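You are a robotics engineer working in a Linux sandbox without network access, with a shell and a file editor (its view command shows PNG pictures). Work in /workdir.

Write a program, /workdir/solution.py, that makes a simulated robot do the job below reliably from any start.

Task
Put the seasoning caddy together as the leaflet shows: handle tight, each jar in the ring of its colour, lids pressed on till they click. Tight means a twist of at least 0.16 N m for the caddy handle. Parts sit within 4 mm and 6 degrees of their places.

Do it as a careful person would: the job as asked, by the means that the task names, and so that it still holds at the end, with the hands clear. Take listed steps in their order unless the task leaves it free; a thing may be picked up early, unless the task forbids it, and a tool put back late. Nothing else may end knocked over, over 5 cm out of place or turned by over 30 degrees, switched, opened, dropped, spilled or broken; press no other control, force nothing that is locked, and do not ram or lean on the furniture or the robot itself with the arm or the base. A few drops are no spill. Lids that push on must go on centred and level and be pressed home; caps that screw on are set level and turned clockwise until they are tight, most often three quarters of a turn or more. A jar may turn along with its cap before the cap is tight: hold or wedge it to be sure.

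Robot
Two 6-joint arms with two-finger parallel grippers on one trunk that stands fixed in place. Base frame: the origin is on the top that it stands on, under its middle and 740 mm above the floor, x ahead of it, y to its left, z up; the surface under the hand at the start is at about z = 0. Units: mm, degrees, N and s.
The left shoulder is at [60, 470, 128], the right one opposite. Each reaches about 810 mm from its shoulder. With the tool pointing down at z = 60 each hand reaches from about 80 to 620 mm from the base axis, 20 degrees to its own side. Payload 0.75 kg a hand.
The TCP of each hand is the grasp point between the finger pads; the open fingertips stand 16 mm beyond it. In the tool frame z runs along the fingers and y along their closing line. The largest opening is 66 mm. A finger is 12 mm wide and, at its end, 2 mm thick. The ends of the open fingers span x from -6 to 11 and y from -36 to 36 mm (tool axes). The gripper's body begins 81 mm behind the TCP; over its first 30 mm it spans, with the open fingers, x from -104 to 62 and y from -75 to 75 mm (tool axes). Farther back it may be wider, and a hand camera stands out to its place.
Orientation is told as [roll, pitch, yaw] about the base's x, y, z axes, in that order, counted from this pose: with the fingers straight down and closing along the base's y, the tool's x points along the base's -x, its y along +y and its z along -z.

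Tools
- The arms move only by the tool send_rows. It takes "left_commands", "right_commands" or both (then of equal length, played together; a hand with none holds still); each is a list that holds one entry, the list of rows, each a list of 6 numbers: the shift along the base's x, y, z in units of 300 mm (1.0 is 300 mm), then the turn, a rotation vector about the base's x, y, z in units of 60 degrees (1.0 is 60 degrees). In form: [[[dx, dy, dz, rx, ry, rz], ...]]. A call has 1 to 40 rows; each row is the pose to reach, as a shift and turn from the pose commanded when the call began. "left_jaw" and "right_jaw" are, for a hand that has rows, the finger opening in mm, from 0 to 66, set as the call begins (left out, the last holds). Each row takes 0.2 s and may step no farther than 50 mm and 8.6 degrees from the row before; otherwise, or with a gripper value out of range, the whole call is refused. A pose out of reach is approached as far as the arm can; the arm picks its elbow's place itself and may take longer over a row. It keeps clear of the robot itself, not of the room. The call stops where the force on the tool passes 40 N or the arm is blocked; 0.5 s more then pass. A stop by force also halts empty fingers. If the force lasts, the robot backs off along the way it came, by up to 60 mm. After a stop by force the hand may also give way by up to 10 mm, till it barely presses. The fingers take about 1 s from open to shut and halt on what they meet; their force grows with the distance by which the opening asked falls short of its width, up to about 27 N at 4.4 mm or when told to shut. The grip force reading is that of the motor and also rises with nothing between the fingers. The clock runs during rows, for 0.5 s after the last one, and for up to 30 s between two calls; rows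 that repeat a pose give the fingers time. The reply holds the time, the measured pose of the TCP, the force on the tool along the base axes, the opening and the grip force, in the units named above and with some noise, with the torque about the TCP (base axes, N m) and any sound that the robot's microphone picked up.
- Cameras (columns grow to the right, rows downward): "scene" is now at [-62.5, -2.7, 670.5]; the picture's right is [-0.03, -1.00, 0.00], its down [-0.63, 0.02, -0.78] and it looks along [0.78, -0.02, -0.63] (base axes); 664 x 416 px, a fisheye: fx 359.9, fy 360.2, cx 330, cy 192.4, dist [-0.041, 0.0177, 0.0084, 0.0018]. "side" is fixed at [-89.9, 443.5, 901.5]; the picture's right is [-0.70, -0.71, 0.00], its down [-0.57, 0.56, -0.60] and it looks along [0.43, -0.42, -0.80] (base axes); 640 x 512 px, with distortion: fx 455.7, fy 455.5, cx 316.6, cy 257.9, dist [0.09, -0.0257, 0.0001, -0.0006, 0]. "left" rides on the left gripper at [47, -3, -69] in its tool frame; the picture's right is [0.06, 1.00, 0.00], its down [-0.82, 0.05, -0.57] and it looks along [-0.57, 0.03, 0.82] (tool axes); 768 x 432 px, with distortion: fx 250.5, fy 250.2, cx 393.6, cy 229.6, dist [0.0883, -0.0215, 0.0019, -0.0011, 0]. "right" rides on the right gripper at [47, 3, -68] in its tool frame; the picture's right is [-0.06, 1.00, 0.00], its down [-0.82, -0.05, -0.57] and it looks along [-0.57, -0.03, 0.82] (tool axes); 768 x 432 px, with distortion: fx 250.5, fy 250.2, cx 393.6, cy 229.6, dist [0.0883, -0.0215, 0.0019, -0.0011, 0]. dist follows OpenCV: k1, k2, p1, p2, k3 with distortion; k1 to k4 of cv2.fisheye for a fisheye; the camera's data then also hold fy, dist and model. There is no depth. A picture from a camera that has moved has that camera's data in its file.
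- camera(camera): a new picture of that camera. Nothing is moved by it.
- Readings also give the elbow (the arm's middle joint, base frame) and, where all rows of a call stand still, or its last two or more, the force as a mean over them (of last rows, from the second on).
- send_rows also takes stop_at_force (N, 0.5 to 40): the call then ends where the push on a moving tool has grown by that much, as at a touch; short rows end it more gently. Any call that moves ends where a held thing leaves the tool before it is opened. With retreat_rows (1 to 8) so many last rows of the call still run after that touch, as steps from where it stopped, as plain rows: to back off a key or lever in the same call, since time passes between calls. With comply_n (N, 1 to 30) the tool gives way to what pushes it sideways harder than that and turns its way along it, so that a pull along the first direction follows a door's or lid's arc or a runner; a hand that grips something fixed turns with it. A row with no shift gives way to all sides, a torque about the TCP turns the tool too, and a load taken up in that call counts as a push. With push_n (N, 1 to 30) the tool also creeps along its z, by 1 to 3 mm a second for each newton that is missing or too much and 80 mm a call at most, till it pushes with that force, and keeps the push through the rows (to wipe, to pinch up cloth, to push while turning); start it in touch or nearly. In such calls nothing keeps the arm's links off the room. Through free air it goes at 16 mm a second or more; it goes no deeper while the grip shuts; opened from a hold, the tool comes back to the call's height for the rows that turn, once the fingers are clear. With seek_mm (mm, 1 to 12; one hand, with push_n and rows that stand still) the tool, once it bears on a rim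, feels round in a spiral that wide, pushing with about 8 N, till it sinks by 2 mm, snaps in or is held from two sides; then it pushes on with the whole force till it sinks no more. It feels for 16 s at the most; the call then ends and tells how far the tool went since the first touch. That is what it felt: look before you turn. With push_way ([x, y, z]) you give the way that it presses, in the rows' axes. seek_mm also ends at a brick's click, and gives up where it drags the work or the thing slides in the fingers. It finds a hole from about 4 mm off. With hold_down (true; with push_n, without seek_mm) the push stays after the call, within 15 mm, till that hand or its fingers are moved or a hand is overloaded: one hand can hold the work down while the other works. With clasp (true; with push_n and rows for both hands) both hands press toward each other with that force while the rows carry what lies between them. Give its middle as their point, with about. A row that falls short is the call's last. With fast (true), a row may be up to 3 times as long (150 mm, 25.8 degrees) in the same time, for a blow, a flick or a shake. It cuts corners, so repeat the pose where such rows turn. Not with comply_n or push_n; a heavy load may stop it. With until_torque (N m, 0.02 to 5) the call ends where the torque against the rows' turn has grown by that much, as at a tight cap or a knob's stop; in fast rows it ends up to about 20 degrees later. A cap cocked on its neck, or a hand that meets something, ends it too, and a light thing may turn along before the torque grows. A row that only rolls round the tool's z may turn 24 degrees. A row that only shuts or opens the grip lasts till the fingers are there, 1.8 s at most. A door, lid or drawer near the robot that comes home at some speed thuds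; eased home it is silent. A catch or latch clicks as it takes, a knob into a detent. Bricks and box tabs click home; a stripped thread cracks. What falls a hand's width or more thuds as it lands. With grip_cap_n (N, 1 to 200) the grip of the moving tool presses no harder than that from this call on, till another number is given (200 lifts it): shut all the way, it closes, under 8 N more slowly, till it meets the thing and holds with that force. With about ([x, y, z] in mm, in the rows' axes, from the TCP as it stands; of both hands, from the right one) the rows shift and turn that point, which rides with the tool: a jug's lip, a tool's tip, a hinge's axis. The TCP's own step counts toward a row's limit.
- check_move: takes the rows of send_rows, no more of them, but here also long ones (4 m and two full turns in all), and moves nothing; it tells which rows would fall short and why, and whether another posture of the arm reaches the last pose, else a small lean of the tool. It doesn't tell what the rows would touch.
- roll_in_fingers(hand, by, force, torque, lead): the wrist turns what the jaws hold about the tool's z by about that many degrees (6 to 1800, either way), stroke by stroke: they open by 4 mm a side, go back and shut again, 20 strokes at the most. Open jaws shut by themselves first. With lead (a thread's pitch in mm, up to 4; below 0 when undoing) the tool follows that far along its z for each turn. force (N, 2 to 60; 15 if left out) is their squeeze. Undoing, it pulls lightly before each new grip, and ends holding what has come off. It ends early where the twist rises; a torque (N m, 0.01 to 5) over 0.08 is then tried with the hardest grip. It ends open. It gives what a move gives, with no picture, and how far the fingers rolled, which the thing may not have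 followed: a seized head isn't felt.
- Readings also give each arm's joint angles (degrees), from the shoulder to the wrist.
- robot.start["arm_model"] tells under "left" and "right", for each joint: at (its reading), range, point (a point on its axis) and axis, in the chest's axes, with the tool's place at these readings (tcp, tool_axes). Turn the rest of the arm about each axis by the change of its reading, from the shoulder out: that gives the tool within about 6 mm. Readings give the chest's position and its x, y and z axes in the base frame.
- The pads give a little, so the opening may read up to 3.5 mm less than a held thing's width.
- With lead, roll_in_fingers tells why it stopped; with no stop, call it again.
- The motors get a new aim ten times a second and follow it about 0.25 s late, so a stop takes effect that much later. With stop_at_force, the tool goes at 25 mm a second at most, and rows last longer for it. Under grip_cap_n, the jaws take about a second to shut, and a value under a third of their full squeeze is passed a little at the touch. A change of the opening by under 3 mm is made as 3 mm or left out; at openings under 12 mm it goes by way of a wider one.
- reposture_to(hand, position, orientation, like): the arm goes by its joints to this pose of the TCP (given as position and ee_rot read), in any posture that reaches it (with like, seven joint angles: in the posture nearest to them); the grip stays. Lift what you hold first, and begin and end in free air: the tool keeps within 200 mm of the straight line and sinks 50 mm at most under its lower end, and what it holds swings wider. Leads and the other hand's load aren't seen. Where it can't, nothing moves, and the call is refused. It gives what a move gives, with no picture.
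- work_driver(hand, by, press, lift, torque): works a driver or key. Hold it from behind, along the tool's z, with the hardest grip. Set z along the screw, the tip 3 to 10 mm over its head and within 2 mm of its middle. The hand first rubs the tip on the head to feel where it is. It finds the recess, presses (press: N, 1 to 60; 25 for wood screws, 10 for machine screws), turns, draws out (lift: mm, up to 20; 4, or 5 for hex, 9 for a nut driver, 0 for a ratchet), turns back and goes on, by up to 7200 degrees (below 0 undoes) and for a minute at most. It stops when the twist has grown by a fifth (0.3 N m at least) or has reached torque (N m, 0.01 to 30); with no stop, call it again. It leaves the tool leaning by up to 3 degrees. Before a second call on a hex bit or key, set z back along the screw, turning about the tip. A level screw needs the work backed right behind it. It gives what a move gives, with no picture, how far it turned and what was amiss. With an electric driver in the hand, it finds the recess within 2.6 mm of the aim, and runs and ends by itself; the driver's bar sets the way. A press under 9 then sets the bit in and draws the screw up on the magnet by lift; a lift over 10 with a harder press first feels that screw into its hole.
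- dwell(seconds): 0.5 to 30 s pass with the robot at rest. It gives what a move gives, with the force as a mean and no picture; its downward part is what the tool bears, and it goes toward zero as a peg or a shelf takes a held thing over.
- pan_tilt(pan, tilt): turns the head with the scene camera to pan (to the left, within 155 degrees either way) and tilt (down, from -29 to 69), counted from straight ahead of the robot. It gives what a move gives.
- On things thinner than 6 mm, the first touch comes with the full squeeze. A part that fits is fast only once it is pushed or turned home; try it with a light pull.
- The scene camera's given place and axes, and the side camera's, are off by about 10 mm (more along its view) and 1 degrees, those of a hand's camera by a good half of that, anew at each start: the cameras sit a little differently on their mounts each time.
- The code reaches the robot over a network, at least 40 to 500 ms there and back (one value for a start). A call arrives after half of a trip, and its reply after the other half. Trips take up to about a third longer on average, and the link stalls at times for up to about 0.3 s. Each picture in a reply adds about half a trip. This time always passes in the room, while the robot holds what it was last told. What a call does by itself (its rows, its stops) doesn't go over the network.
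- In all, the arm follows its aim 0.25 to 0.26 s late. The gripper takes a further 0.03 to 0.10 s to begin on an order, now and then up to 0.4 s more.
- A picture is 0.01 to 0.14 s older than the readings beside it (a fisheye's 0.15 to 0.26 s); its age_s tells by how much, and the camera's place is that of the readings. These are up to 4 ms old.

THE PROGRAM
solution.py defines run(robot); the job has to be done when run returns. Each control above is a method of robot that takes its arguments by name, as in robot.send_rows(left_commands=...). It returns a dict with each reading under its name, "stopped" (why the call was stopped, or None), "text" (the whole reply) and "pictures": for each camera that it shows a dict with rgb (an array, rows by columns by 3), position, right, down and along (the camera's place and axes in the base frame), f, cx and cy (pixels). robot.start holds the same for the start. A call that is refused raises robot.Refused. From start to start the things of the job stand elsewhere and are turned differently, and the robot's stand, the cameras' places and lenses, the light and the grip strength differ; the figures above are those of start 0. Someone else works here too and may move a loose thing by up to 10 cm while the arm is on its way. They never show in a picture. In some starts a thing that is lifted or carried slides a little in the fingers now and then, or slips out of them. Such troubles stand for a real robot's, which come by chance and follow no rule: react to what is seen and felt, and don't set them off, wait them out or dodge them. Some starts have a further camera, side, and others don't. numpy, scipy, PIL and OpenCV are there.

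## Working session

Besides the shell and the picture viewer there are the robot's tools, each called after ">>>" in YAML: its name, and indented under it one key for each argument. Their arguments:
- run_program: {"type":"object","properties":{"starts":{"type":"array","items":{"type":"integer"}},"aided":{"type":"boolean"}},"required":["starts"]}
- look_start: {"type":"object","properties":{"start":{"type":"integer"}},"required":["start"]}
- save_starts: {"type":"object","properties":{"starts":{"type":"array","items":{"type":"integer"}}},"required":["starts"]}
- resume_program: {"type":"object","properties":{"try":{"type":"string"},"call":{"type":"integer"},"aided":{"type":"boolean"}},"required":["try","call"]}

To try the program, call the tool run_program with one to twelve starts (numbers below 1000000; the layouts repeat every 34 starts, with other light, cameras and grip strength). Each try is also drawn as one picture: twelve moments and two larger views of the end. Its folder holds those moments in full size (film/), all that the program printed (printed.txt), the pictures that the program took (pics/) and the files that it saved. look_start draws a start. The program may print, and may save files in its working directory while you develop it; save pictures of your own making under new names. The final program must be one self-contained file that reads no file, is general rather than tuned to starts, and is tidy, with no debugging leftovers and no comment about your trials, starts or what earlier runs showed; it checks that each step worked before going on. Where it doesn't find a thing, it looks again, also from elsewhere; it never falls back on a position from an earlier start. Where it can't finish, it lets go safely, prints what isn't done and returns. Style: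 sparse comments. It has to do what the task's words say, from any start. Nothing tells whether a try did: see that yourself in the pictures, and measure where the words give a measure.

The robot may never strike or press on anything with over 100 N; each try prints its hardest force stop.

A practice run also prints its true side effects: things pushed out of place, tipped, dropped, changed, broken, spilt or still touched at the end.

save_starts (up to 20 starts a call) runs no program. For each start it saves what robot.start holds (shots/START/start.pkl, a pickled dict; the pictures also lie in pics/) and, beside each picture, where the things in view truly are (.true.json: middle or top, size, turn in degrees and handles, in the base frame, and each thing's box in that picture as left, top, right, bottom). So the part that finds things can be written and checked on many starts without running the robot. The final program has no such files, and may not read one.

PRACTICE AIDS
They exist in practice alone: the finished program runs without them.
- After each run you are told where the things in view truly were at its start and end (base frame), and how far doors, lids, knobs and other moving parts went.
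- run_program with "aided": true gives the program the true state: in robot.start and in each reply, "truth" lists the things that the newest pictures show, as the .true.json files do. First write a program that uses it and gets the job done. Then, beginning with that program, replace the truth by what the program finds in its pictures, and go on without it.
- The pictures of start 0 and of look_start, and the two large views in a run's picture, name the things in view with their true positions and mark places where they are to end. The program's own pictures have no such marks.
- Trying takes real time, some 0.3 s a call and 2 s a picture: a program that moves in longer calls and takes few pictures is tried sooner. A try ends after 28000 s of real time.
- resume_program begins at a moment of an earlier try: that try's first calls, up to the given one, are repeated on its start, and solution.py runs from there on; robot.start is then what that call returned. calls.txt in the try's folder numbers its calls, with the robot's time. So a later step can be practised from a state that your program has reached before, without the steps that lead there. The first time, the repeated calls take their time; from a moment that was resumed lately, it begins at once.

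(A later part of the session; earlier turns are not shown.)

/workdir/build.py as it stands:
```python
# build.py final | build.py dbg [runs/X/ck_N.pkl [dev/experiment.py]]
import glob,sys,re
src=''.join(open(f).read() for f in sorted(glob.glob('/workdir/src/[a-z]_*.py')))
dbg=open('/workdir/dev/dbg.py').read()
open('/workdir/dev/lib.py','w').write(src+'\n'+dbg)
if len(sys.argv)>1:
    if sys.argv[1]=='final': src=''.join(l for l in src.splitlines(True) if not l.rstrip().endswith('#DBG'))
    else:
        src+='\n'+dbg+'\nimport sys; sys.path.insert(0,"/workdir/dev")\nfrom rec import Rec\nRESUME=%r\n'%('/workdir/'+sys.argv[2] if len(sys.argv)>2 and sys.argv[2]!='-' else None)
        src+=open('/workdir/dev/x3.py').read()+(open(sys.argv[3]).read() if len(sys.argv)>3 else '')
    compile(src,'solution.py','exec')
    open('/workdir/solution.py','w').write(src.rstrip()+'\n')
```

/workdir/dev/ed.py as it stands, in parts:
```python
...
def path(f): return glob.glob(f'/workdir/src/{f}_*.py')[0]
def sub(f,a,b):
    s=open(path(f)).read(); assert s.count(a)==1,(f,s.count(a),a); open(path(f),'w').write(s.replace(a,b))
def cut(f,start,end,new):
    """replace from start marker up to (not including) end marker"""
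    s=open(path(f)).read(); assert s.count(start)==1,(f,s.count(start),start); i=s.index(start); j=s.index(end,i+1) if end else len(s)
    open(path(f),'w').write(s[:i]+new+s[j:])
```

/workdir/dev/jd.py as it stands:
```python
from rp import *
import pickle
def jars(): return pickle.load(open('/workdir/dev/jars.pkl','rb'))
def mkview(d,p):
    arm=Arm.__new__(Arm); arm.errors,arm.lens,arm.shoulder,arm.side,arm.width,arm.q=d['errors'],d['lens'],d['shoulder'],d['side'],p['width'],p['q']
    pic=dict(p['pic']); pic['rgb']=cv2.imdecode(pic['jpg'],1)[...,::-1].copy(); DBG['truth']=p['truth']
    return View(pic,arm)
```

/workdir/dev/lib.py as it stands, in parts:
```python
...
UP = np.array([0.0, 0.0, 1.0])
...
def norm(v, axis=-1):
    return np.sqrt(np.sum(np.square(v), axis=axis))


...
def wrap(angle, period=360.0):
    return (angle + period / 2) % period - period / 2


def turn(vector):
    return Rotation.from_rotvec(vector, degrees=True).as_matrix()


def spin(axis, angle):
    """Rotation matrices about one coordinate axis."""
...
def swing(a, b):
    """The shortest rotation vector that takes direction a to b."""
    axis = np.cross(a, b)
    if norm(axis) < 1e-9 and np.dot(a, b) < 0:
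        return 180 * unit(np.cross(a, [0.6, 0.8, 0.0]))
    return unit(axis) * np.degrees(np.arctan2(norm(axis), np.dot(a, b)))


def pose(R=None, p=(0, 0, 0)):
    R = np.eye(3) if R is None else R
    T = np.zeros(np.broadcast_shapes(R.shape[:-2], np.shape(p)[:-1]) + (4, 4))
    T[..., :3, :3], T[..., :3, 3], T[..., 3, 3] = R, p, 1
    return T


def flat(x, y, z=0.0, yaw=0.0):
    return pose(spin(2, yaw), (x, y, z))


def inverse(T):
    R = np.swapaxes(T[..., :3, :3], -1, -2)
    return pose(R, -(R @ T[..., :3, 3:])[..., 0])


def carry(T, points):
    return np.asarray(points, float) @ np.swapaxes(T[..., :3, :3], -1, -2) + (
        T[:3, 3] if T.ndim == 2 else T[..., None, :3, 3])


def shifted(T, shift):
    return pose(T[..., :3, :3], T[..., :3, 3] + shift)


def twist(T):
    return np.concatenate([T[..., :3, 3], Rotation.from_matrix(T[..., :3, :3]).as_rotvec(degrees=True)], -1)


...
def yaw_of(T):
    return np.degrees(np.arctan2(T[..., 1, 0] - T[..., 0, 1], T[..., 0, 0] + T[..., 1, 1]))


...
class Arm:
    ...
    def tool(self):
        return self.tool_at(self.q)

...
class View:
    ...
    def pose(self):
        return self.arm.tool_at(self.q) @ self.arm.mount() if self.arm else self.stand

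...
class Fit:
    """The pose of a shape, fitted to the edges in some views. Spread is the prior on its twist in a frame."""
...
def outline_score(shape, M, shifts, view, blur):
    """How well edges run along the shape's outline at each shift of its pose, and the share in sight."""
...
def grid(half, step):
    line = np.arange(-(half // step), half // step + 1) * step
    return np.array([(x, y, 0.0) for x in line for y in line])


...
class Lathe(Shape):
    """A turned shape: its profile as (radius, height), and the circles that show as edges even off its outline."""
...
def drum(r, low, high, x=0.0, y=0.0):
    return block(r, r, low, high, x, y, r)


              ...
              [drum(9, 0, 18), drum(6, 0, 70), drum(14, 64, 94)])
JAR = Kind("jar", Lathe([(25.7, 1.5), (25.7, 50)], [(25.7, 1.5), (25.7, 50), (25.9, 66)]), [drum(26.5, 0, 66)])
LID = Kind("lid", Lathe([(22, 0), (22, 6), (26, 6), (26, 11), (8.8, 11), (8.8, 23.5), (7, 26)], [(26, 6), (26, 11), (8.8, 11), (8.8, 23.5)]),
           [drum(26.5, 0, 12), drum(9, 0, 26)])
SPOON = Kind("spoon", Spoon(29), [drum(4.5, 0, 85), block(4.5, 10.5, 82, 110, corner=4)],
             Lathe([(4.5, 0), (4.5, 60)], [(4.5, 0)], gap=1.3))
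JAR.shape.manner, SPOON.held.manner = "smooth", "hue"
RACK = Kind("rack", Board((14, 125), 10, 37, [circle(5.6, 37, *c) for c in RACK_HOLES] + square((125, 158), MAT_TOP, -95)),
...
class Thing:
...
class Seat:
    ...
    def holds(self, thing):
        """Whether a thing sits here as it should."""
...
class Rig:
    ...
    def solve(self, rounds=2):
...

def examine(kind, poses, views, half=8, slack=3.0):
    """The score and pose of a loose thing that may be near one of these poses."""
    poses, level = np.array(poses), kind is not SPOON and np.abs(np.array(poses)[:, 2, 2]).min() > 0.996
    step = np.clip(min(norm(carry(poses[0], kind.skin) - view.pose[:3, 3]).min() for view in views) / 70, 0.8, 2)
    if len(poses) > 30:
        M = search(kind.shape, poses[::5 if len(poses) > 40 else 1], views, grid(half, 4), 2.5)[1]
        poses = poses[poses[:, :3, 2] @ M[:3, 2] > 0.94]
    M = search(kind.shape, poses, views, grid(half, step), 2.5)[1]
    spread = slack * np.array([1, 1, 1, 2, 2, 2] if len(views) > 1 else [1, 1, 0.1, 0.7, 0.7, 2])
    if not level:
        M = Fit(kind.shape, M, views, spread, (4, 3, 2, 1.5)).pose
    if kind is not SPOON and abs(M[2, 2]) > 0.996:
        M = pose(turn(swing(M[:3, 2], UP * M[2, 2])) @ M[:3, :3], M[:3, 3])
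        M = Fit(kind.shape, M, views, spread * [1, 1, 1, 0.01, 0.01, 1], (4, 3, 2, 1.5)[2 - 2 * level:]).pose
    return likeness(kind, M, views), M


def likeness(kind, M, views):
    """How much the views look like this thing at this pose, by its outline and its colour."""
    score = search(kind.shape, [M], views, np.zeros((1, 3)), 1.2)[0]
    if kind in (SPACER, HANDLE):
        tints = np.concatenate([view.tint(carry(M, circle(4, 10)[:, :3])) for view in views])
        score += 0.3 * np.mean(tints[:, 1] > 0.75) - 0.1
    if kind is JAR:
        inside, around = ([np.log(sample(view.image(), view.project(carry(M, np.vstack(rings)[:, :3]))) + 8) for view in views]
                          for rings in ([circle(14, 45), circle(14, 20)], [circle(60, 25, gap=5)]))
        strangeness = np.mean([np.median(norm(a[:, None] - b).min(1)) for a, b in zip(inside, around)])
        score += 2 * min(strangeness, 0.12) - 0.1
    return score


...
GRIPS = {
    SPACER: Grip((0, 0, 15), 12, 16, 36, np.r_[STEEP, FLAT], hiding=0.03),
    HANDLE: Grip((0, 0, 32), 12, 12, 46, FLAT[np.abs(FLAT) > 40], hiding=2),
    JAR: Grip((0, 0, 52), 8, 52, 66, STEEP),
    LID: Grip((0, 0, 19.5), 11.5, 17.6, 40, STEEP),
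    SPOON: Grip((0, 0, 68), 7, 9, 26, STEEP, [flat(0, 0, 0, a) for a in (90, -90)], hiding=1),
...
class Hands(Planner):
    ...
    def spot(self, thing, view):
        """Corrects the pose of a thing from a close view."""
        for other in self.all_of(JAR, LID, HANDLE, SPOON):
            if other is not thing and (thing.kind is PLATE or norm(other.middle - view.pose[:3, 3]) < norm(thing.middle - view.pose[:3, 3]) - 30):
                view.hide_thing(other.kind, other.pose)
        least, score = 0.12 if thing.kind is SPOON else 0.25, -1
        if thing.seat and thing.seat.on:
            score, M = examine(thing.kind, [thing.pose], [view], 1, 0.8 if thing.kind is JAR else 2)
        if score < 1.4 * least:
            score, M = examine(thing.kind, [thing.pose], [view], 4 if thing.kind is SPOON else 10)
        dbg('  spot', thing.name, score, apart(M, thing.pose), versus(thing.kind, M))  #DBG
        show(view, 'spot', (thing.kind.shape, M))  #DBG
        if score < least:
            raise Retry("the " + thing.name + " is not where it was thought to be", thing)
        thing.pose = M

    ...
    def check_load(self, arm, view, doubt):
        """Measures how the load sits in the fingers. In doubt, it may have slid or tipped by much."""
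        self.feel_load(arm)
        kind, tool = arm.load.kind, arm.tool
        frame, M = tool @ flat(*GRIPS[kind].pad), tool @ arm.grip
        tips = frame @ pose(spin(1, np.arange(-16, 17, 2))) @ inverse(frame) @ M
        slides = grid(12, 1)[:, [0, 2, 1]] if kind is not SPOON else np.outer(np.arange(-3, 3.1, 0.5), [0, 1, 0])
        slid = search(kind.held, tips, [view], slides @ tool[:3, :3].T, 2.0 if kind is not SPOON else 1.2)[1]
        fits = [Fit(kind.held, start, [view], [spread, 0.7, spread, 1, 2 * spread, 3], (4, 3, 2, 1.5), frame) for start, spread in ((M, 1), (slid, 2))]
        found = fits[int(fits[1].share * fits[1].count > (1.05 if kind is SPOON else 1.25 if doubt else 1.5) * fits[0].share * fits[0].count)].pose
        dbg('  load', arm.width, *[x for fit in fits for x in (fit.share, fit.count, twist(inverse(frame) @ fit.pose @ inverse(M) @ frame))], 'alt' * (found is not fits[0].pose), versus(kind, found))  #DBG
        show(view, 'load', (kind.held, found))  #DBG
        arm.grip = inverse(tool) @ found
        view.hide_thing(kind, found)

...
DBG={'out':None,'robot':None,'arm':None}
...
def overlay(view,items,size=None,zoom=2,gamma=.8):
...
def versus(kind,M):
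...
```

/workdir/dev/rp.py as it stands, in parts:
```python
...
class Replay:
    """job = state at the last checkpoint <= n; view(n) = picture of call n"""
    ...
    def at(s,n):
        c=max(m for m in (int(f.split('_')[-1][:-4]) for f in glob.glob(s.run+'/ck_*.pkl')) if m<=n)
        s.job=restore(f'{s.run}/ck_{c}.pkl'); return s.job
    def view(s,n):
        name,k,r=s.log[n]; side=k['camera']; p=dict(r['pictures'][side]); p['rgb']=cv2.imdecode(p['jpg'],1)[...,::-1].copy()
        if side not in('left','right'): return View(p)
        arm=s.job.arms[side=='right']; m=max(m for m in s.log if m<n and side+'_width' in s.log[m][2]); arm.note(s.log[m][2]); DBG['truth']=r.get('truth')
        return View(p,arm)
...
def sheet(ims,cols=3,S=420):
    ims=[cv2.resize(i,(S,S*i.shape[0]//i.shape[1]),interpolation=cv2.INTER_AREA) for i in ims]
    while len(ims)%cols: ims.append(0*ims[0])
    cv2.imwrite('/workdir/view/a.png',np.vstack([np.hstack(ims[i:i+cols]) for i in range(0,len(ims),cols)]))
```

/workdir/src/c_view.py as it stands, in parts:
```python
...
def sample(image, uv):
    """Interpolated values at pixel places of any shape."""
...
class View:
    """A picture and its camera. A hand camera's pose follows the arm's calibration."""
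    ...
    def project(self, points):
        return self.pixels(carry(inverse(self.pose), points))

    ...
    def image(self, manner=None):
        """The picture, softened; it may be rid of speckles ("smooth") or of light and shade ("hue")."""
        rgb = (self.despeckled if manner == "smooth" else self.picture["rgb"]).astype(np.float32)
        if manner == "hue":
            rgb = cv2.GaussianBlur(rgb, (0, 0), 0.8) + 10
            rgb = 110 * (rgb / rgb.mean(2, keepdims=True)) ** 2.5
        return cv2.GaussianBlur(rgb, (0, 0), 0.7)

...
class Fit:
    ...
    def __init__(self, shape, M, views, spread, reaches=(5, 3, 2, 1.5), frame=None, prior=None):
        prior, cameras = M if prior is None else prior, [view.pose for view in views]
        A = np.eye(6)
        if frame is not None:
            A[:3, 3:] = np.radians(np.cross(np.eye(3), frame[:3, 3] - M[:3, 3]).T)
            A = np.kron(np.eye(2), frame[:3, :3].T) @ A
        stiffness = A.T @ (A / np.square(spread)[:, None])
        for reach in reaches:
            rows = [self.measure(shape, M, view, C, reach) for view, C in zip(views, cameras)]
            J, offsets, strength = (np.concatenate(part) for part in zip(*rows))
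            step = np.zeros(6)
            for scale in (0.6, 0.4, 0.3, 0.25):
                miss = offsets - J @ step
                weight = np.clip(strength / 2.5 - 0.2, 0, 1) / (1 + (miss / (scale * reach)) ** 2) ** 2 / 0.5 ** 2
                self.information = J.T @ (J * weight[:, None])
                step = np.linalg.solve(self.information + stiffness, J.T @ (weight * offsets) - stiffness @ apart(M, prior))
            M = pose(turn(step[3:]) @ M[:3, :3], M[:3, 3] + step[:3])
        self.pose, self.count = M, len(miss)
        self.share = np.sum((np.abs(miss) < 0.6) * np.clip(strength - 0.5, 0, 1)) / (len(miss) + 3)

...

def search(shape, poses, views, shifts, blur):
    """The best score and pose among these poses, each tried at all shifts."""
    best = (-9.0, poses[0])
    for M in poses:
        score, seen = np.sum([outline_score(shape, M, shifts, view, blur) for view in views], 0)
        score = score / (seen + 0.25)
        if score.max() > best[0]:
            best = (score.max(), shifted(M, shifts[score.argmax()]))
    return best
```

View /workdir/view/a.png

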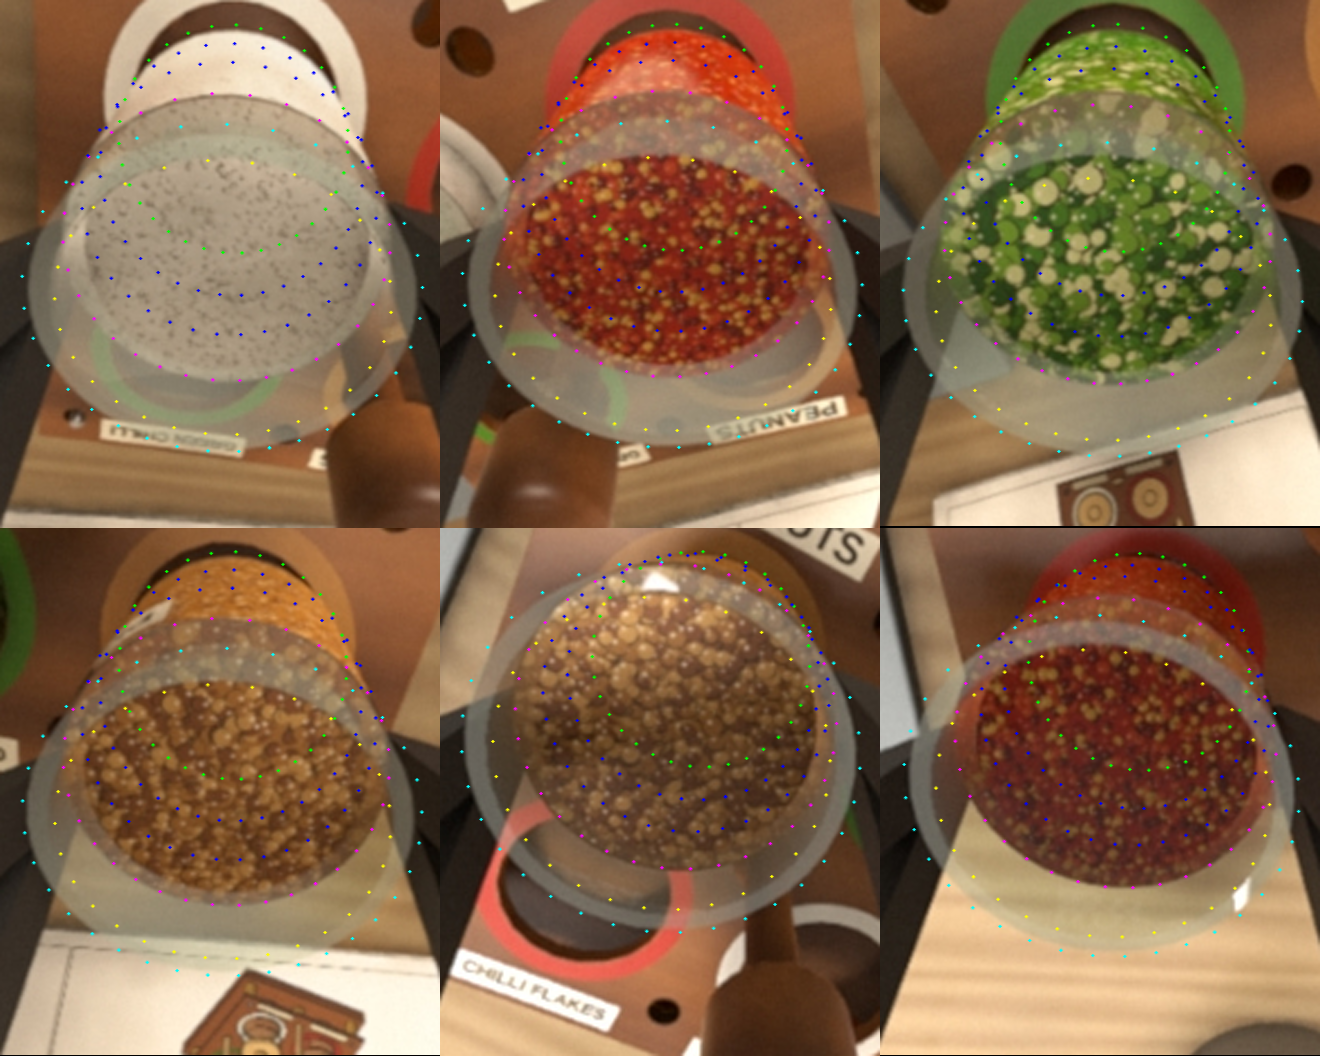

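```bash
cd /workdir && cat > dev/t83.py <<'EOF'
import sys,time; sys.path.insert(0,'/workdir/dev')
from jd import *
D=jars()
def shape(rims):
    s=Lathe([(25.7,1.5),(25.7,50)],rims); s.manner='smooth'; return s
S0=JAR.shape; S1=shape([(25.7,1.5),(25.7,50),(25.9,66),(22.7,66)])
def multi(S,M,v,half=10,count=5):
    shifts=grid(half,1.5); sc,seen=outline_score(S,M,shifts,v,2.5); sc=sc/(seen+.25); fits=[]
    for _ in range(count):
        i=sc.argmax(); fits.append(Fit(S,shifted(M,shifts[i]),[v],[3,3,.3,.02,.02,1],(4,3,2,1.5))); sc[norm(shifts-shifts[i])<2.9]=-9
    return max(fits,key=lambda f:f.share)
rows=[]
for d in D:
    v=mkview(d,d['sv']); M=d['M']; x=v.arm.tool[:3,0]*[1,1,0]; res=[]
    for S in (S0,S1):
        JAR.shape=S
        a=examine(JAR,[M],[v],10)[1]; f=multi(S,M,v); res+=[a,f.pose]
        res.append(f.share)
    e=[(r[:3,3]-res[4][:3,3])@x for r in (res[0],res[1],res[3],M)]
    rows.append(e)
    if max(map(abs,e[:3]))>1.2: print(d['run'][5:],d['spot'],d['colour'],np.round(e,1),round(res[2],2),round(res[5],2),versus(JAR,res[4]))
    d['S']=res[4]; d['share']=res[5]
print(np.percentile([d['share'] for d in D],[0,10,50,90]))
EOF
time python3 dev/t83.py
```

```text
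024_start12 418 red [-3.2 -0.1 -0.   0.2] 0.42 0.46 T[-0.7 -5.0 0.5] tilt 0/0
024_start3 353 orange [ 3.  -5.6  1.1  3.1] 0.25 0.21 T[1.1 -6.3 -3.9] tilt 17/0
024_start3 403 red [ 1.2 -0.1 -0.   0. ] 0.49 0.55 T[0.1 -3.0 1.1] tilt 0/0
024_start5 391 red [ 1.3 -0.   1.1  0.4] 0.33 0.33 T[-1.8 -5.0 0.5] tilt 12/14
025_start12 365 red [-6.5 -0.2 -0.   0.1] 0.39 0.46 T[-0.9 -5.2 0.5] tilt 0/0
025_start4 414 green [-1.8 -0.  -1.8 -0.4] 0.41 0.35 T[-6.2 -3.4 -1.0] tilt 18/19
026_start11 630 red [-5.6  0.  -0.1 -0.1] 0.53 0.56 T[-0.7 2.3 0.6] tilt 0/0
026_start2 416 red [-5.8 -0.3 -0.  -0.6] 0.34 0.37 T[-1.3 -4.1 0.9] tilt 0/0
026_start2 591 red [-3.5 -0.   0.  -0. ] 0.55 0.49 T[0 -2.0 0.8] tilt 0/0
026_start20 386 red [-2.5 -1.1 -0.5 -0.3] 0.28 0.29 T[-0.9 -4.2 0.8] tilt 15/15
[0.1797656  0.31841456 0.46014322 0.54723014]
real	0m10.984s
user	0m10.802s
sys	0m0.362s
```

```bash
cd /workdir && cat > dev/t84.py <<'EOF'
import sys,time; sys.path.insert(0,'/workdir/dev')
from jd import *
D=jars()
def shape(rims):
    s=Lathe([(25.7,1.5),(25.7,50)],rims); s.manner='smooth'; return s
S0=JAR.shape; S1=shape([(25.7,1.5),(25.7,50),(25.9,66),(22.7,66)])
def peaks(shape,poses,views,shifts,blur,count,ends):
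    score,seen=np.sum([[outline_score(shape,M,shifts,view,blur) for M in poses] for view in views],0).transpose(1,0,2)
    score=(score/(seen+.25)).ravel(); found=shifted(np.array(poses)[:,None],shifts).reshape(-1,4,4); P=carry(found,ends); out=[]
    for _ in range(count):
        i=score.argmax(); out.append(found[i]); score[norm(P-P[i]).max(1)<2.9]=-9
    return out
ims=[]; sh=[]
for d in D:
  for k,p in enumerate(d['lv']):
    v=mkview(d,p); tool=v.arm.tool; M=tool@inverse(GRIPS[JAR].holds[d['h']]); frame=tool@flat(*GRIPS[JAR].pad)
    tips=frame@pose(spin(1,np.arange(-16,17,2)))@inverse(frame)@M; slides=grid(12,1)[:,[0,2,1]]@tool[:3,:3].T; res=[]
    for S in (S0,S1):
        H=peaks(S,tips,[v],slides,2.0,6,[(0,0,0),(0,0,66)])
        fits=[Fit(S,s,[v],[sp,.7,sp,1,2*sp,3],(4,3,2,1.5),frame) for s,sp in [(M,1)]+[(h,2) for h in H]]
        q=[f.share*f.count*(1.3 if i==0 else 1) for i,f in enumerate(fits)]
        res+=[fits[int(q[1]>q[0])],fits[int(np.argmax(q))]]
    ref=res[3]; e=[(f.pose[:3,3]-ref.pose[:3,3])@tool[:3,0] for f in res[:3]]; sh.append(ref.share)
    if max(map(abs,e))>1.2 or ref.share<.3:
        print(d['run'][5:],d['loads'][k],d['colour'],np.round(e,1),[round(float(f.share),2) for f in res],twist(inverse(frame)@ref.pose@inverse(M)@frame).round(1)[[0,2,4]],versus(JAR,ref.pose))
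        im=overlay(v,[(S1,ref.pose)],'auto'); cv2.putText(im,f"{d['run'][7:]} {d['loads'][k]}",(2,16),0,.6,(0,255,255)); ims.append(im)
print(len(sh),np.percentile(sh,[0,10,50,90])); sheet(ims[:20],5,260)
EOF
time python3 dev/t84.py
```

```text
024_start3 394 orange [  0.   -0.1 -16.5] [0.47, 0.61, 0.29, 0.45] [-2.2 -6.4 13.3] T[1.5 -2.1 0.7] tilt 6/6
025_start12 373 red [-12.2  -0.    0. ] [0.43, 0.41, 0.36, 0.36] [ 7.1 -2.2  1.7] T[2.1 -3.8 1.6] tilt 3/1
025_start4 373 orange [ 1.9 -1.3  2. ] [0.45, 0.59, 0.41, 0.48] [-1.4 -1.6  0.5] T[-4.8 -1.5 0.6] tilt 0/1
025_start8 423 red [-1.8  5.2  3.1] [0.38, 0.43, 0.25, 0.51] [-0.8 -2.6 -0.5] T[-1.0 1.0 0.9] tilt 1/1
025_start8 441 red [-1.8 -1.8  0. ] [0.47, 0.47, 0.45, 0.45] [ 0.4 -0.9  1.2] T[1.3 0.5 1.7] tilt 1/0
026_start11 654 red [-4.8  0.   0. ] [0.37, 0.54, 0.49, 0.49] [ 4.9 -2.4  1.1] T[-1.8 0.5 2.0] tilt 5/5
026_start2 423 red [-2.5  1.5  0. ] [0.29, 0.47, 0.35, 0.35] [ 5.1 -0.2 -1.6] T[0.1 -2.3 -0.3] tilt 1/0
026_start2 435 red [ -9.  -15.9 -10.6] [0.27, 0.31, 0.23, 0.31] [ 5.1 11.1  8.6] T[2.4 -3.5 -11.9] tilt 9/2
026_start2 457 red [-4.9 -3.2 -3.2] [0.22, 0.3, 0.24, 0.37] [ 5.3 -1.2  2. ] T[1.1 -2.6 1.0] tilt 1/1
026_start2 598 red [-2.7 -0.   0. ] [0.39, 0.54, 0.48, 0.48] [ 3.1 -1.8 -0.2] T[0.5 -2.5 1.1] tilt 0/1
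026_start2 643 red [-2.9 -2.9 -1.5] [0.49, 0.49, 0.27, 0.4] [ 3.  -2.  -1.9] T[0.6 -3.1 1.3] tilt 7/6
026_start20 393 red [-5.7 -5.7 -5.6] [0.28, 0.28, 0.16, 0.45] [ 4.8 -5.3  1.2] T[1.7 -1.5 1.1] tilt 1/1
026_start31 465 green [-0. -0.  0.] [0.35, 0.35, 0.3, 0.3] [ 0.5 -0.6  1.7] T[1.5 4.7 0.2] tilt 2/1
026_start31 488 white [ 0.4  0.4 10.6] [0.45, 0.45, 0.31, 0.43] [-0.4 -2.5 -0.9] T[0.5 4.5 1.2] tilt 1/0
026_start4 460 red [-0.1 -0.1 -4.1] [0.42, 0.42, 0.4, 0.41] [-0.8  8.5  3.6] T[-6.7 -2.1 -1.7] tilt 4/4
026_start4 484 green [-1.3  1.8 -1.3] [0.24, 0.31, 0.2, 0.28] [ 2.9  5.4 -1.5] T[-8.2 -4.2 -9.6] tilt 1/9
026_start4 500 green [-0. -0.  0.] [0.25, 0.25, 0.23, 0.23] [0.  0.8 0.7] T[-6.3 -4.2 -5.6] tilt 1/7
026_start4 526 green [ -5.7 -11.5  -7.3] [0.31, 0.32, 0.22, 0.32] [  2.3 -10.7   6.3] T[-8.1 -3.4 4.9] tilt 6/7
026_start8 471 red [-8.4 -3.1 -1.7] [0.44, 0.51, 0.3, 0.45] [ 1.9 -2.1 -2.7] T[3.3 2.4 1.6] tilt 4/6
026_start8 497 green [-2.6 -3.1 -2.1] [0.53, 0.58, 0.28, 0.37] [ 0.7 -4.   2.3] T[0.4 2.0 1.8] tilt 2/1
94 [0.23337716 0.35745151 0.43427256 0.51193678]
real	0m20.378s
user	0m20.169s
sys	0m0.425s
```

View /workdir/view/a.png

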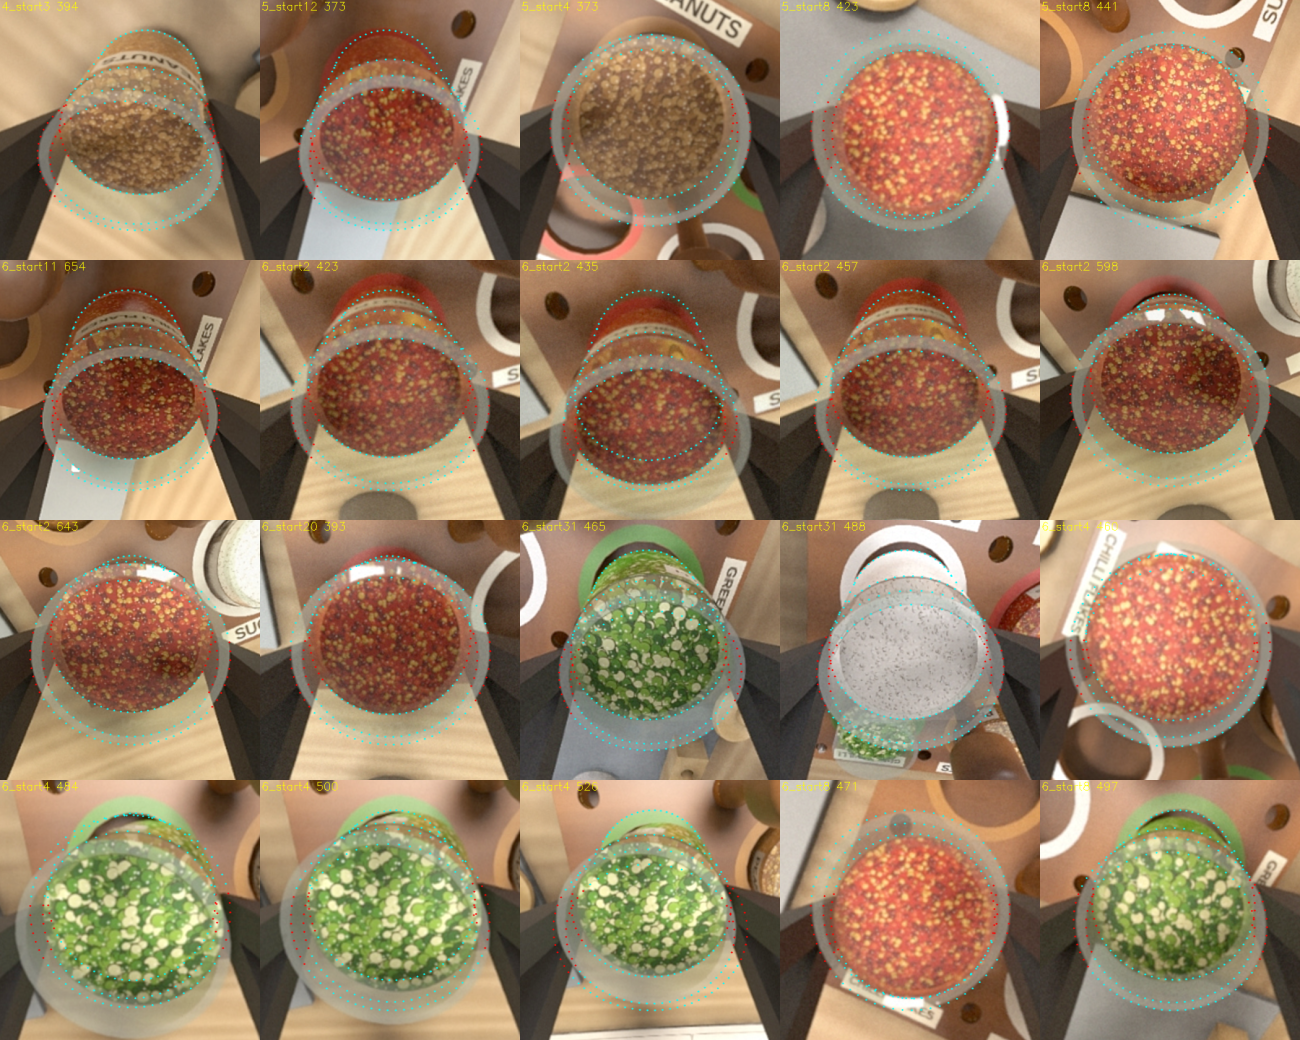

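```bash
cd /workdir && cat > dev/t85.py <<'EOF'
import sys,time; sys.path.insert(0,'/workdir/dev')
from jd import *
D=jars()
def shape(rims):
    s=Lathe([(25.7,1.5),(25.7,50)],rims); s.manner='smooth'; return s
S=shape([(25.7,1.5),(25.7,50),(25.9,66),(22.7,66)])
def peaks(shape,poses,views,shifts,blur,count,ends):
    score,seen=np.sum([[outline_score(shape,M,shifts,view,blur) for M in poses] for view in views],0).transpose(1,0,2)
    score=(score/(seen+.25)).ravel(); found=shifted(np.array(poses)[:,None],shifts).reshape(-1,4,4); P=carry(found,ends); out=[]
    for _ in range(count):
        i=score.argmax(); out.append(found[i]); score[norm(P-P[i]).max(1)<2.9]=-9
    return out
ims=[]; sh=[]; t0=time.time()
for d in D:
  for k,p in enumerate(d['lv']):
    v=mkview(d,p); tool=v.arm.tool; M=tool@inverse(GRIPS[JAR].holds[d['h']]); frame=tool@flat(*GRIPS[JAR].pad)
    slides=grid(12,1)[:,[0,2,1]]@tool[:3,:3].T; res=[]
    for rolls,blur,cnt,rs in (((0,),2.0,6,1),((0,),2.0,12,3),((-8,-4,0,4,8),2.0,12,2),((-8,-4,0,4,8),2.5,12,2)):
        tips=frame@pose((spin(0,np.array(rolls))[:,None]@spin(1,np.arange(-16,17,2))).reshape(-1,3,3))@inverse(frame)@M
        H=peaks(S,tips,[v],slides,blur,cnt,[(0,0,0),(0,0,66)])
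        fits=[Fit(S,s,[v],[sp,.7,sp,r,2*sp,3],(4,3,2,1.5),frame) for s,sp,r in [(M,1,1)]+[(h,2,rs) for h in H]]
        q=[f.share*f.count*(1.2 if i==0 else 1) for i,f in enumerate(fits)]
        res+=[fits[int(np.argmax(q))]]
    ref=max(res,key=lambda f:f.share); e=[norm(f.pose[:2,3]-ref.pose[:2,3]) for f in res]; sh.append(e)
    if max(map(abs,e))>1.5 or ref.share<.33:
        print(d['run'][5:],d['loads'][k],d['colour'],np.round(e,1),[round(float(f.share),2) for f in res],twist(inverse(frame)@ref.pose@inverse(M)@frame).round(1)[[0,2,3,4]],versus(JAR,ref.pose))
print(len(sh),(np.array(sh)>1.5).sum(0),time.time()-t0)
EOF
time python3 dev/t85.py
```

```text
024_start3 394 orange [ 0.   0.   0.  14.7] [0.45, 0.48, 0.48, 0.3] [-2.2 -6.4 -0.3 13.3] T[1.5 -2.1 0.7] tilt 6/6
025_start1 501 orange [0. 0. 0. 0.] [0.32, 0.32, 0.32, 0.32] [ 0.7 -0.5  0.  -0.1] T[1.5 -2.3 -0.4] tilt 0/0
025_start12 373 red [2.6 0.  1.  2.6] [0.36, 0.45, 0.43, 0.35] [ 6.8 -1.9  0.3 -0.3] T[2.6 -2.6 1.3] tilt 1/1
025_start4 373 orange [1.8 0.3 0.  0. ] [0.48, 0.45, 0.48, 0.48] [-0.9 -2.2  1.6  2.2] T[-4.0 -1.0 1.3] tilt 1/1
026_start2 435 red [0.2 0.  0.  0. ] [0.31, 0.33, 0.32, 0.32] [ 5.  11.1 -0.4  8.5] T[2.3 -3.5 -12.0] tilt 9/2
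026_start2 457 red [0.  0.  0.  5.8] [0.37, 0.37, 0.36, 0.31] [ 5.3 -1.2 -0.3  2. ] T[1.1 -2.6 1.0] tilt 1/1
026_start20 393 red [ 0.1  0.   0.  18.8] [0.45, 0.45, 0.45, 0.28] [ 4.8 -5.3  0.3  1.2] T[1.7 -1.5 1.0] tilt 1/1
026_start31 465 green [2.1 0.  2.1 2.1] [0.3, 0.33, 0.3, 0.3] [ 2.4 14.1  0.9  1.3] T[0.8 6.4 -14.5] tilt 2/1
026_start4 460 red [ 5.7  0.3 10.7  0. ] [0.41, 0.43, 0.41, 0.44] [ 1.3  6.4 -2.6 -3.5] T[-5.3 -2.4 0.9] tilt 4/4
026_start4 484 green [7.4 7.7 0.  0. ] [0.28, 0.25, 0.41, 0.41] [ 0.9 -5.2 -8.8 -0.6] T[-4.9 -2.1 0.8] tilt 9/9
026_start4 500 green [6.8 7.6 0.  0. ] [0.23, 0.3, 0.37, 0.37] [ 0.8 -5.2 -8.  -0.3] T[-5.6 -1.8 0.6] tilt 7/7
026_start4 526 green [7.5 2.2 0.  1.7] [0.32, 0.32, 0.41, 0.37] [ 1.1 -6.2 -6.1  0.7] T[-5.5 -2.0 0.4] tilt 6/7
026_start8 471 red [0.  9.1 1.5 1.5] [0.45, 0.4, 0.45, 0.45] [ 1.9 -2.1  0.6 -2.7] T[3.3 2.4 1.6] tilt 4/6
94 [7 4 3 7] 79.64324307441711
real	1m20.073s
user	1m19.568s
sys	0m0.482s
```

```bash
cd /workdir && cp -r src src_bak_026 && cat dev/ed.py && cat > dev/e16.py <<'EOF'
import sys; sys.path.insert(0,'/workdir/dev')
from ed import *
cut('c','def search(shape','\n\n\n\n' if False else '@@END@@','') if False else None
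s=open('/workdir/src/c_view.py').read()
i=s.index('def search(shape')
s=s[:i]+'''def peaks(shape, poses, views, shifts, blur, count):
    """The best scores and poses, no two alike, among these poses, each tried at all shifts."""
    score, seen = np.sum([[outline_score(shape, M, shifts, view, blur) for M in poses] for view in views], 0).swapaxes(0, 1)
    score, best = score / (seen + 0.25), []
    ends = carry(np.array(poses), [(0, 0, 0), (0, 20, 60)])[:, None] + shifts[:, None]
    for _ in range(count):
        i, j = np.unravel_index(score.argmax(), score.shape)
        best.append((score[i, j], shifted(poses[i], shifts[j])))
        score[norm(ends - ends[i, j]).max(-1) < 2.9] = -9
    return best


def search(shape, poses, views, shifts, blur):
    return peaks(shape, poses, views, shifts, blur, 1)[0]


def stick_alone(view, M):
    """The view in the shades that best tell a stick, which points away from the camera, from what lies around its tip."""
    tip, back = view.project(carry(M, [(0, 0, 0), (0, 0, 25)]))
    rgb, around = cv2.GaussianBlur(view.image(), (0, 0), 0.8), grid(24, 2)[:, :2]
    around = around[(around[:, 1] < 4) & (np.abs(around[:, 0]) < 19) & ((np.abs(around[:, 0]) > 13) | (around[:, 1] < -12))]
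    stick = sample(rgb, np.linspace(tip, back, 8)[3:, None] + [(-3, 0), (0, 0), (3, 0)]).reshape(-1, 3)
    ground = sample(rgb, tip + around)
    contrast = stick.mean(0) - ground.mean(0)
    weights = np.linalg.solve(np.cov(stick.T) + np.cov(ground.T) + 2 * np.eye(3), contrast)
    shade = 50 + 150 * np.clip((rgb - ground.mean(0)) @ weights / (contrast @ weights + 1e-6), 0, 1)
    return View(dict(view.picture, rgb=np.dstack([shade] * 3).astype(np.uint8)), view.arm)


'''
open('/workdir/src/c_view.py','w').write(s)
sub('c','''        """The picture, softened; it may be rid of speckles ("smooth") or of light and shade ("hue")."""
        rgb = (self.despeckled if manner == "smooth" else self.picture["rgb"]).astype(np.float32)
        if manner == "hue":
            rgb = cv2.GaussianBlur(rgb, (0, 0), 0.8) + 10
            rgb = 110 * (rgb / rgb.mean(2, keepdims=True)) ** 2.5
        return cv2.GaussianBlur(rgb, (0, 0), 0.7)''','''        """The picture, softened; in the manner "smooth" it is rid of speckles."""
        rgb = self.despeckled if manner == "smooth" else self.picture["rgb"]
        return cv2.GaussianBlur(rgb.astype(np.float32), (0, 0), 0.7)''')
sub('d','''(25.9, 66)]), [drum(26.5, 0, 66)])''','''(25.9, 66)]), [drum(26.5, 0, 66)],
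           Lathe([(25.7, 1.5), (25.7, 50)], [(25.7, 1.5), (25.7, 50), (25.9, 66), (22.7, 66)]))''')
sub('d','''Lathe([(4.5, 0), (4.5, 60)], [(4.5, 0)], gap=1.3))
JAR.shape.manner, SPOON.held.manner = "smooth", "hue"''','''Lathe([(4.5, 0), (4.5, 40)], [(4.5, 0)], gap=1.0))
JAR.shape.manner = JAR.held.manner = "smooth"''')
cut('h','def examine(','def likeness(','''def examine(kind, poses, views, half=8, slack=3.0, guesses=1):
    """The score and pose of a loose thing that may be near one of these poses."""
    poses, level = np.array(poses), kind is not SPOON and np.abs(np.array(poses)[:, 2, 2]).min() > 0.996
    step = np.clip(min(norm(carry(poses[0], kind.skin) - view.pose[:3, 3]).min() for view in views) / 70, 0.8, 2)
    spread = slack * np.array([1, 1, 1, 2, 2, 2] if len(views) > 1 else [1, 1, 0.1, 0.7, 0.7, 2])
    if len(poses) > 30:
        M = search(kind.shape, poses[::5 if len(poses) > 40 else 1], views, grid(half, 4), 2.5)[1]
        poses = poses[poses[:, :3, 2] @ M[:3, 2] > 0.94]

    def settled(M):
        if not level:
            fit = Fit(kind.shape, M, views, spread, (4, 3, 2, 1.5))
            M = fit.pose
        if kind is not SPOON and abs(M[2, 2]) > 0.996:
            M = pose(turn(swing(M[:3, 2], UP * M[2, 2])) @ M[:3, :3], M[:3, 3])
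            fit = Fit(kind.shape, M, views, spread * [1, 1, 1, 0.01, 0.01, 1], (4, 3, 2, 1.5)[2 - 2 * level:])
        return fit

    M = max((settled(M) for _, M in peaks(kind.shape, poses, views, grid(half, step), 2.5, guesses)), key=lambda fit: fit.share).pose
    return likeness(kind, M, views), M


''')
sub('j','''        if thing.seat and thing.seat.on:
            score, M = examine(thing.kind, [thing.pose], [view], 1, 0.8 if thing.kind is JAR else 2)
        if score < 1.4 * least:
            score, M = examine(thing.kind, [thing.pose], [view], 4 if thing.kind is SPOON else 10)''','''        poses = thing.pose @ pose(spin(2, np.arange(-48, 49, 6) if thing.kind is SPOON else np.zeros(1)))
        if thing.seat and thing.seat.on:
            score, M = examine(thing.kind, poses, [view], 1, 0.8 if thing.kind is JAR else 2, len(poses) // 3 + 1)
        if score < 1.4 * least:
            score, M = examine(thing.kind, poses, [view], 4 if thing.kind is SPOON else 10, guesses=5)''')
cut('j','        tips = frame @ pose(spin(1, np.arange(-16, 17, 2)))',"        dbg('  load'",'''        heels = np.arange(-8, 9, 4) if kind in (JAR, LID) else np.zeros(1)
        tips = frame @ pose((spin(0, heels)[:, None] @ spin(1, np.arange(-16, 17, 2))).reshape(-1, 3, 3)) @ inverse(frame) @ M
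        if kind is SPOON:
            shown = stick_alone(view, M)
            guesses = peaks(kind.held, tips, [shown], np.outer(np.arange(-3, 3.1, 0.5), tool[:3, 1]), 1.2, 1)
            spread, lead = [0.7, 1, 0.7, 2, 3, 1], 1.0
        else:
            shown = view
            guesses = peaks(kind.held, tips, [shown], grid(12, 1) @ tool[:3, [0, 2, 1]].T, 2.0, 10)
            spread, lead = [2, 0.7, 2, 1.5, 4, 3], 1.25 if doubt else 1.5
        fits = [Fit(kind.held, M, [shown], [1, 0.7, 1, 1, 2, 3], (4, 3, 2, 1.5), frame),
                max((Fit(kind.held, guess, [shown], spread, (4, 3, 2, 1.5), frame) for _, guess in guesses), key=lambda fit: fit.support)]
        found = fits[int(fits[1].support > lead * fits[0].support)].pose
''')
sub('c','''        self.pose, self.count = M, len(miss)
        self.share = np.sum((np.abs(miss) < 0.6) * np.clip(strength - 0.5, 0, 1)) / (len(miss) + 3)''','''        self.pose, self.count, self.support = M, len(miss), np.sum((np.abs(miss) < 0.6) * np.clip(strength - 0.5, 0, 1))
        self.share = self.support / (self.count + 3)''')
EOF
sed -i '/^cut(.c.,.def search/d' dev/e16.py; python3 dev/e16.py && python3 build.py && cat > dev/t86.py <<'EOF'
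import sys,re; sys.path.insert(0,'/workdir/dev')
from rp import *
E=[]
for run in sorted(glob.glob('runs/02[456]_*')):
    L=[]; cur=None
    for l in open(f'{run}/out.txt'):
        m=re.match(r'(\d+) plan (\w+).* to \[(.*?)\]',l)
        if m: cur=(int(m[1]),np.array(m[3].split(),float)) if m[2]=='spoon' else None; k=0
        elif cur and re.match(r'\d+ +probe',l): k=1
        elif cur and k and re.match(r'\d+ +spot spoon',l): L.append((int(l.split()[0]),)+cur); k=0
    if not L: continue
    R=Replay(run); out=[]
    for n,c,p in L:
        job=R.at(c); view=R.view(n)
        if p[2]<15: continue
        seat=min(job.spoon_seats,key=lambda s:norm(s.pose[:3,3]-p)); t=Thing(SPOON,seat.pose); t.seat=seat
        tr=DBG['truth']; tr=tr['things'] if isinstance(tr,dict) else tr
        x=min((x for x in tr if x['name'].endswith('spoon')),key=lambda x:norm(t.middle-x['centre']))
        if abs(wrap(x['yaw']-yaw_of(seat.pose)))>90: t.pose=t.pose@flat(0,0,0,180)
        y0=yaw_of(t.pose)
        try: job.spot(t,view)
        except Retry: out.append('R'); continue
        out.append(f"{wrap(x['yaw']-y0):.0f}/{wrap(yaw_of(t.pose)-y0):.1f}"); E.append(wrap(yaw_of(t.pose)-x['yaw']))
    print(run[5:],*out)
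print(np.percentile(np.abs(E),[50,80,90,95,100]))
EOF
time python3 dev/t86.py
```

```text
import glob
def path(f): return glob.glob(f'/workdir/src/{f}_*.py')[0]
def sub(f,a,b):
    s=open(path(f)).read(); assert s.count(a)==1,(f,s.count(a),a); open(path(f),'w').write(s.replace(a,b))
def cut(f,start,end,new):
    """replace from start marker up to (not including) end marker"""
    s=open(path(f)).read(); assert s.count(start)==1,(f,s.count(start),start); i=s.index(start); j=s.index(end,i+1) if end else len(s)
    open(path(f),'w').write(s[:i]+new+s[j:])Traceback (most recent call last):
  File "/workdir/dev/t86.py", line 16, in <module>
    seat=min(job.spoon_seats,key=lambda s:norm(s.pose[:3,3]-p)); t=Thing(SPOON,seat.pose); t.seat=seat
             ^^^^^^^^^^^^^^^
AttributeError: 'Job' object has no attribute 'spoon_seats'. Did you mean: 'spare_seats'?

real	0m0.606s
user	0m0.705s
sys	0m0.071s
```

```bash
cd /workdir && sed -i 's/seat=min(job.spoon_seats,key/seat=min([Seat(job.plate, flat(*hole, -WELL, bearing(hole)), WELL, 1.0) for hole in SPOON_HOLES],key/' dev/t86.py && time python3 dev/t86.py
```

```text
024_start3 -89/-14.8 -88/-21.4 -90/-46.3
024_start5 89/3.0 -90/34.5 -89/-2.4 -88/0.3
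025_start0 -89/-18.0 90/0.4 89/-1.1 89/-1.1 -89/-29.3
025_start1 -90/-36.4 -86/-3.9 -89/-7.8
025_start12 -89/-0.2 88/-1.6 -90/45.7 -90/27.1
025_start3 R
026_start1 -89/-39.9 -89/-6.4 -88/-5.4 -90/25.2
026_start11 88/-0.8 -90/3.8 -77/-9.5 89/0.4
026_start2 -90/-3.6 89/-0.9 -85/-45.0 89/2.5
026_start20 68/-8.3 61/-6.9 -89/28.7 -66/-6.0
026_start3 -88/46.9 -89/3.9 -89/-34.2 -89/-41.0 71/-18.6
026_start31 89/5.0 -90/-30.8 88/-1.9 89/-0.6
026_start4 -87/-3.9 -89/-38.4 -90/8.6 -89/-5.5 73/-17.5
026_start8 -88/-11.8 90/-1.2 -87/-39.3 90/0.5 -89/21.0
[ 86.32271472  90.9258871  113.50026034 119.83004953 135.60354503]
real	0m6.280s
user	0m5.865s
sys	0m0.496s
```

```bash
cd /workdir && sed -i "s/^        if abs(wrap(x\['yaw'\]/        x=dict(x,yaw=x['yaw']-90)\n&/" dev/t86.py && time python3 dev/t86.py
```

```text
024_start3 1/1.5 2/-0.5 0/0.2
024_start5 -1/3.0 0/-1.8 1/0.8 2/-3.1
025_start0 1/2.7 -0/0.4 -1/-1.1 -1/-1.1 1/0.8
025_start1 0/-0.0 4/3.3 1/-10.5
025_start12 1/1.6 -2/-1.6 0/-0.1 0/-2.1
025_start3 R
026_start1 1/2.7 1/3.9 2/1.8 0/0.7
026_start11 -2/-0.8 0/0.6 13/14.4 -1/0.4
026_start2 0/-3.3 -1/-0.9 5/5.1 -1/2.5
026_start20 -22/-8.3 -29/-6.9 1/-4.4 24/25.9
026_start3 2/1.3 1/1.2 1/-1.6 1/0.6 -19/-18.6
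026_start31 -1/5.0 0/3.0 -2/-1.9 -1/-0.6
026_start4 3/3.5 1/0.6 0/0.0 1/1.2 -17/-17.5
026_start8 2/2.0 -0/-1.2 3/3.6 -0/0.5 1/1.7
[ 0.7700866   2.54588902  4.93692056  7.89047269 21.90544338]
real	0m5.773s
user	0m5.646s
sys	0m0.307s
```

```bash
cd /workdir && python3 - <<'EOF'
s=open('dev/t86.py').read()
s=s.replace("E=[]","E=[]; ims=[]").replace("    print(run[5:],*out)","""        if abs(E[-1])>2.4 or abs(wrap(x['yaw']-y0))>10:
            Mt=t.pose@flat(0,0,0,-E[-1]); im=overlay(view,[(SPOON.shape,t.pose)],90,2.9); cv2.putText(im,f"{run[7:]} {n} {out[-1]}",(2,14),0,.5,(0,255,255)); ims.append(im)
    print(run[5:],*out)""")+"\nsheet(ims[:20],5,260)\n"
open('dev/t86.py','w').write(s)
EOF
python3 dev/t86.py | tail -1
```

```text
[ 0.7700866   2.54588902  4.93692056  7.89047269 21.90544338]
```

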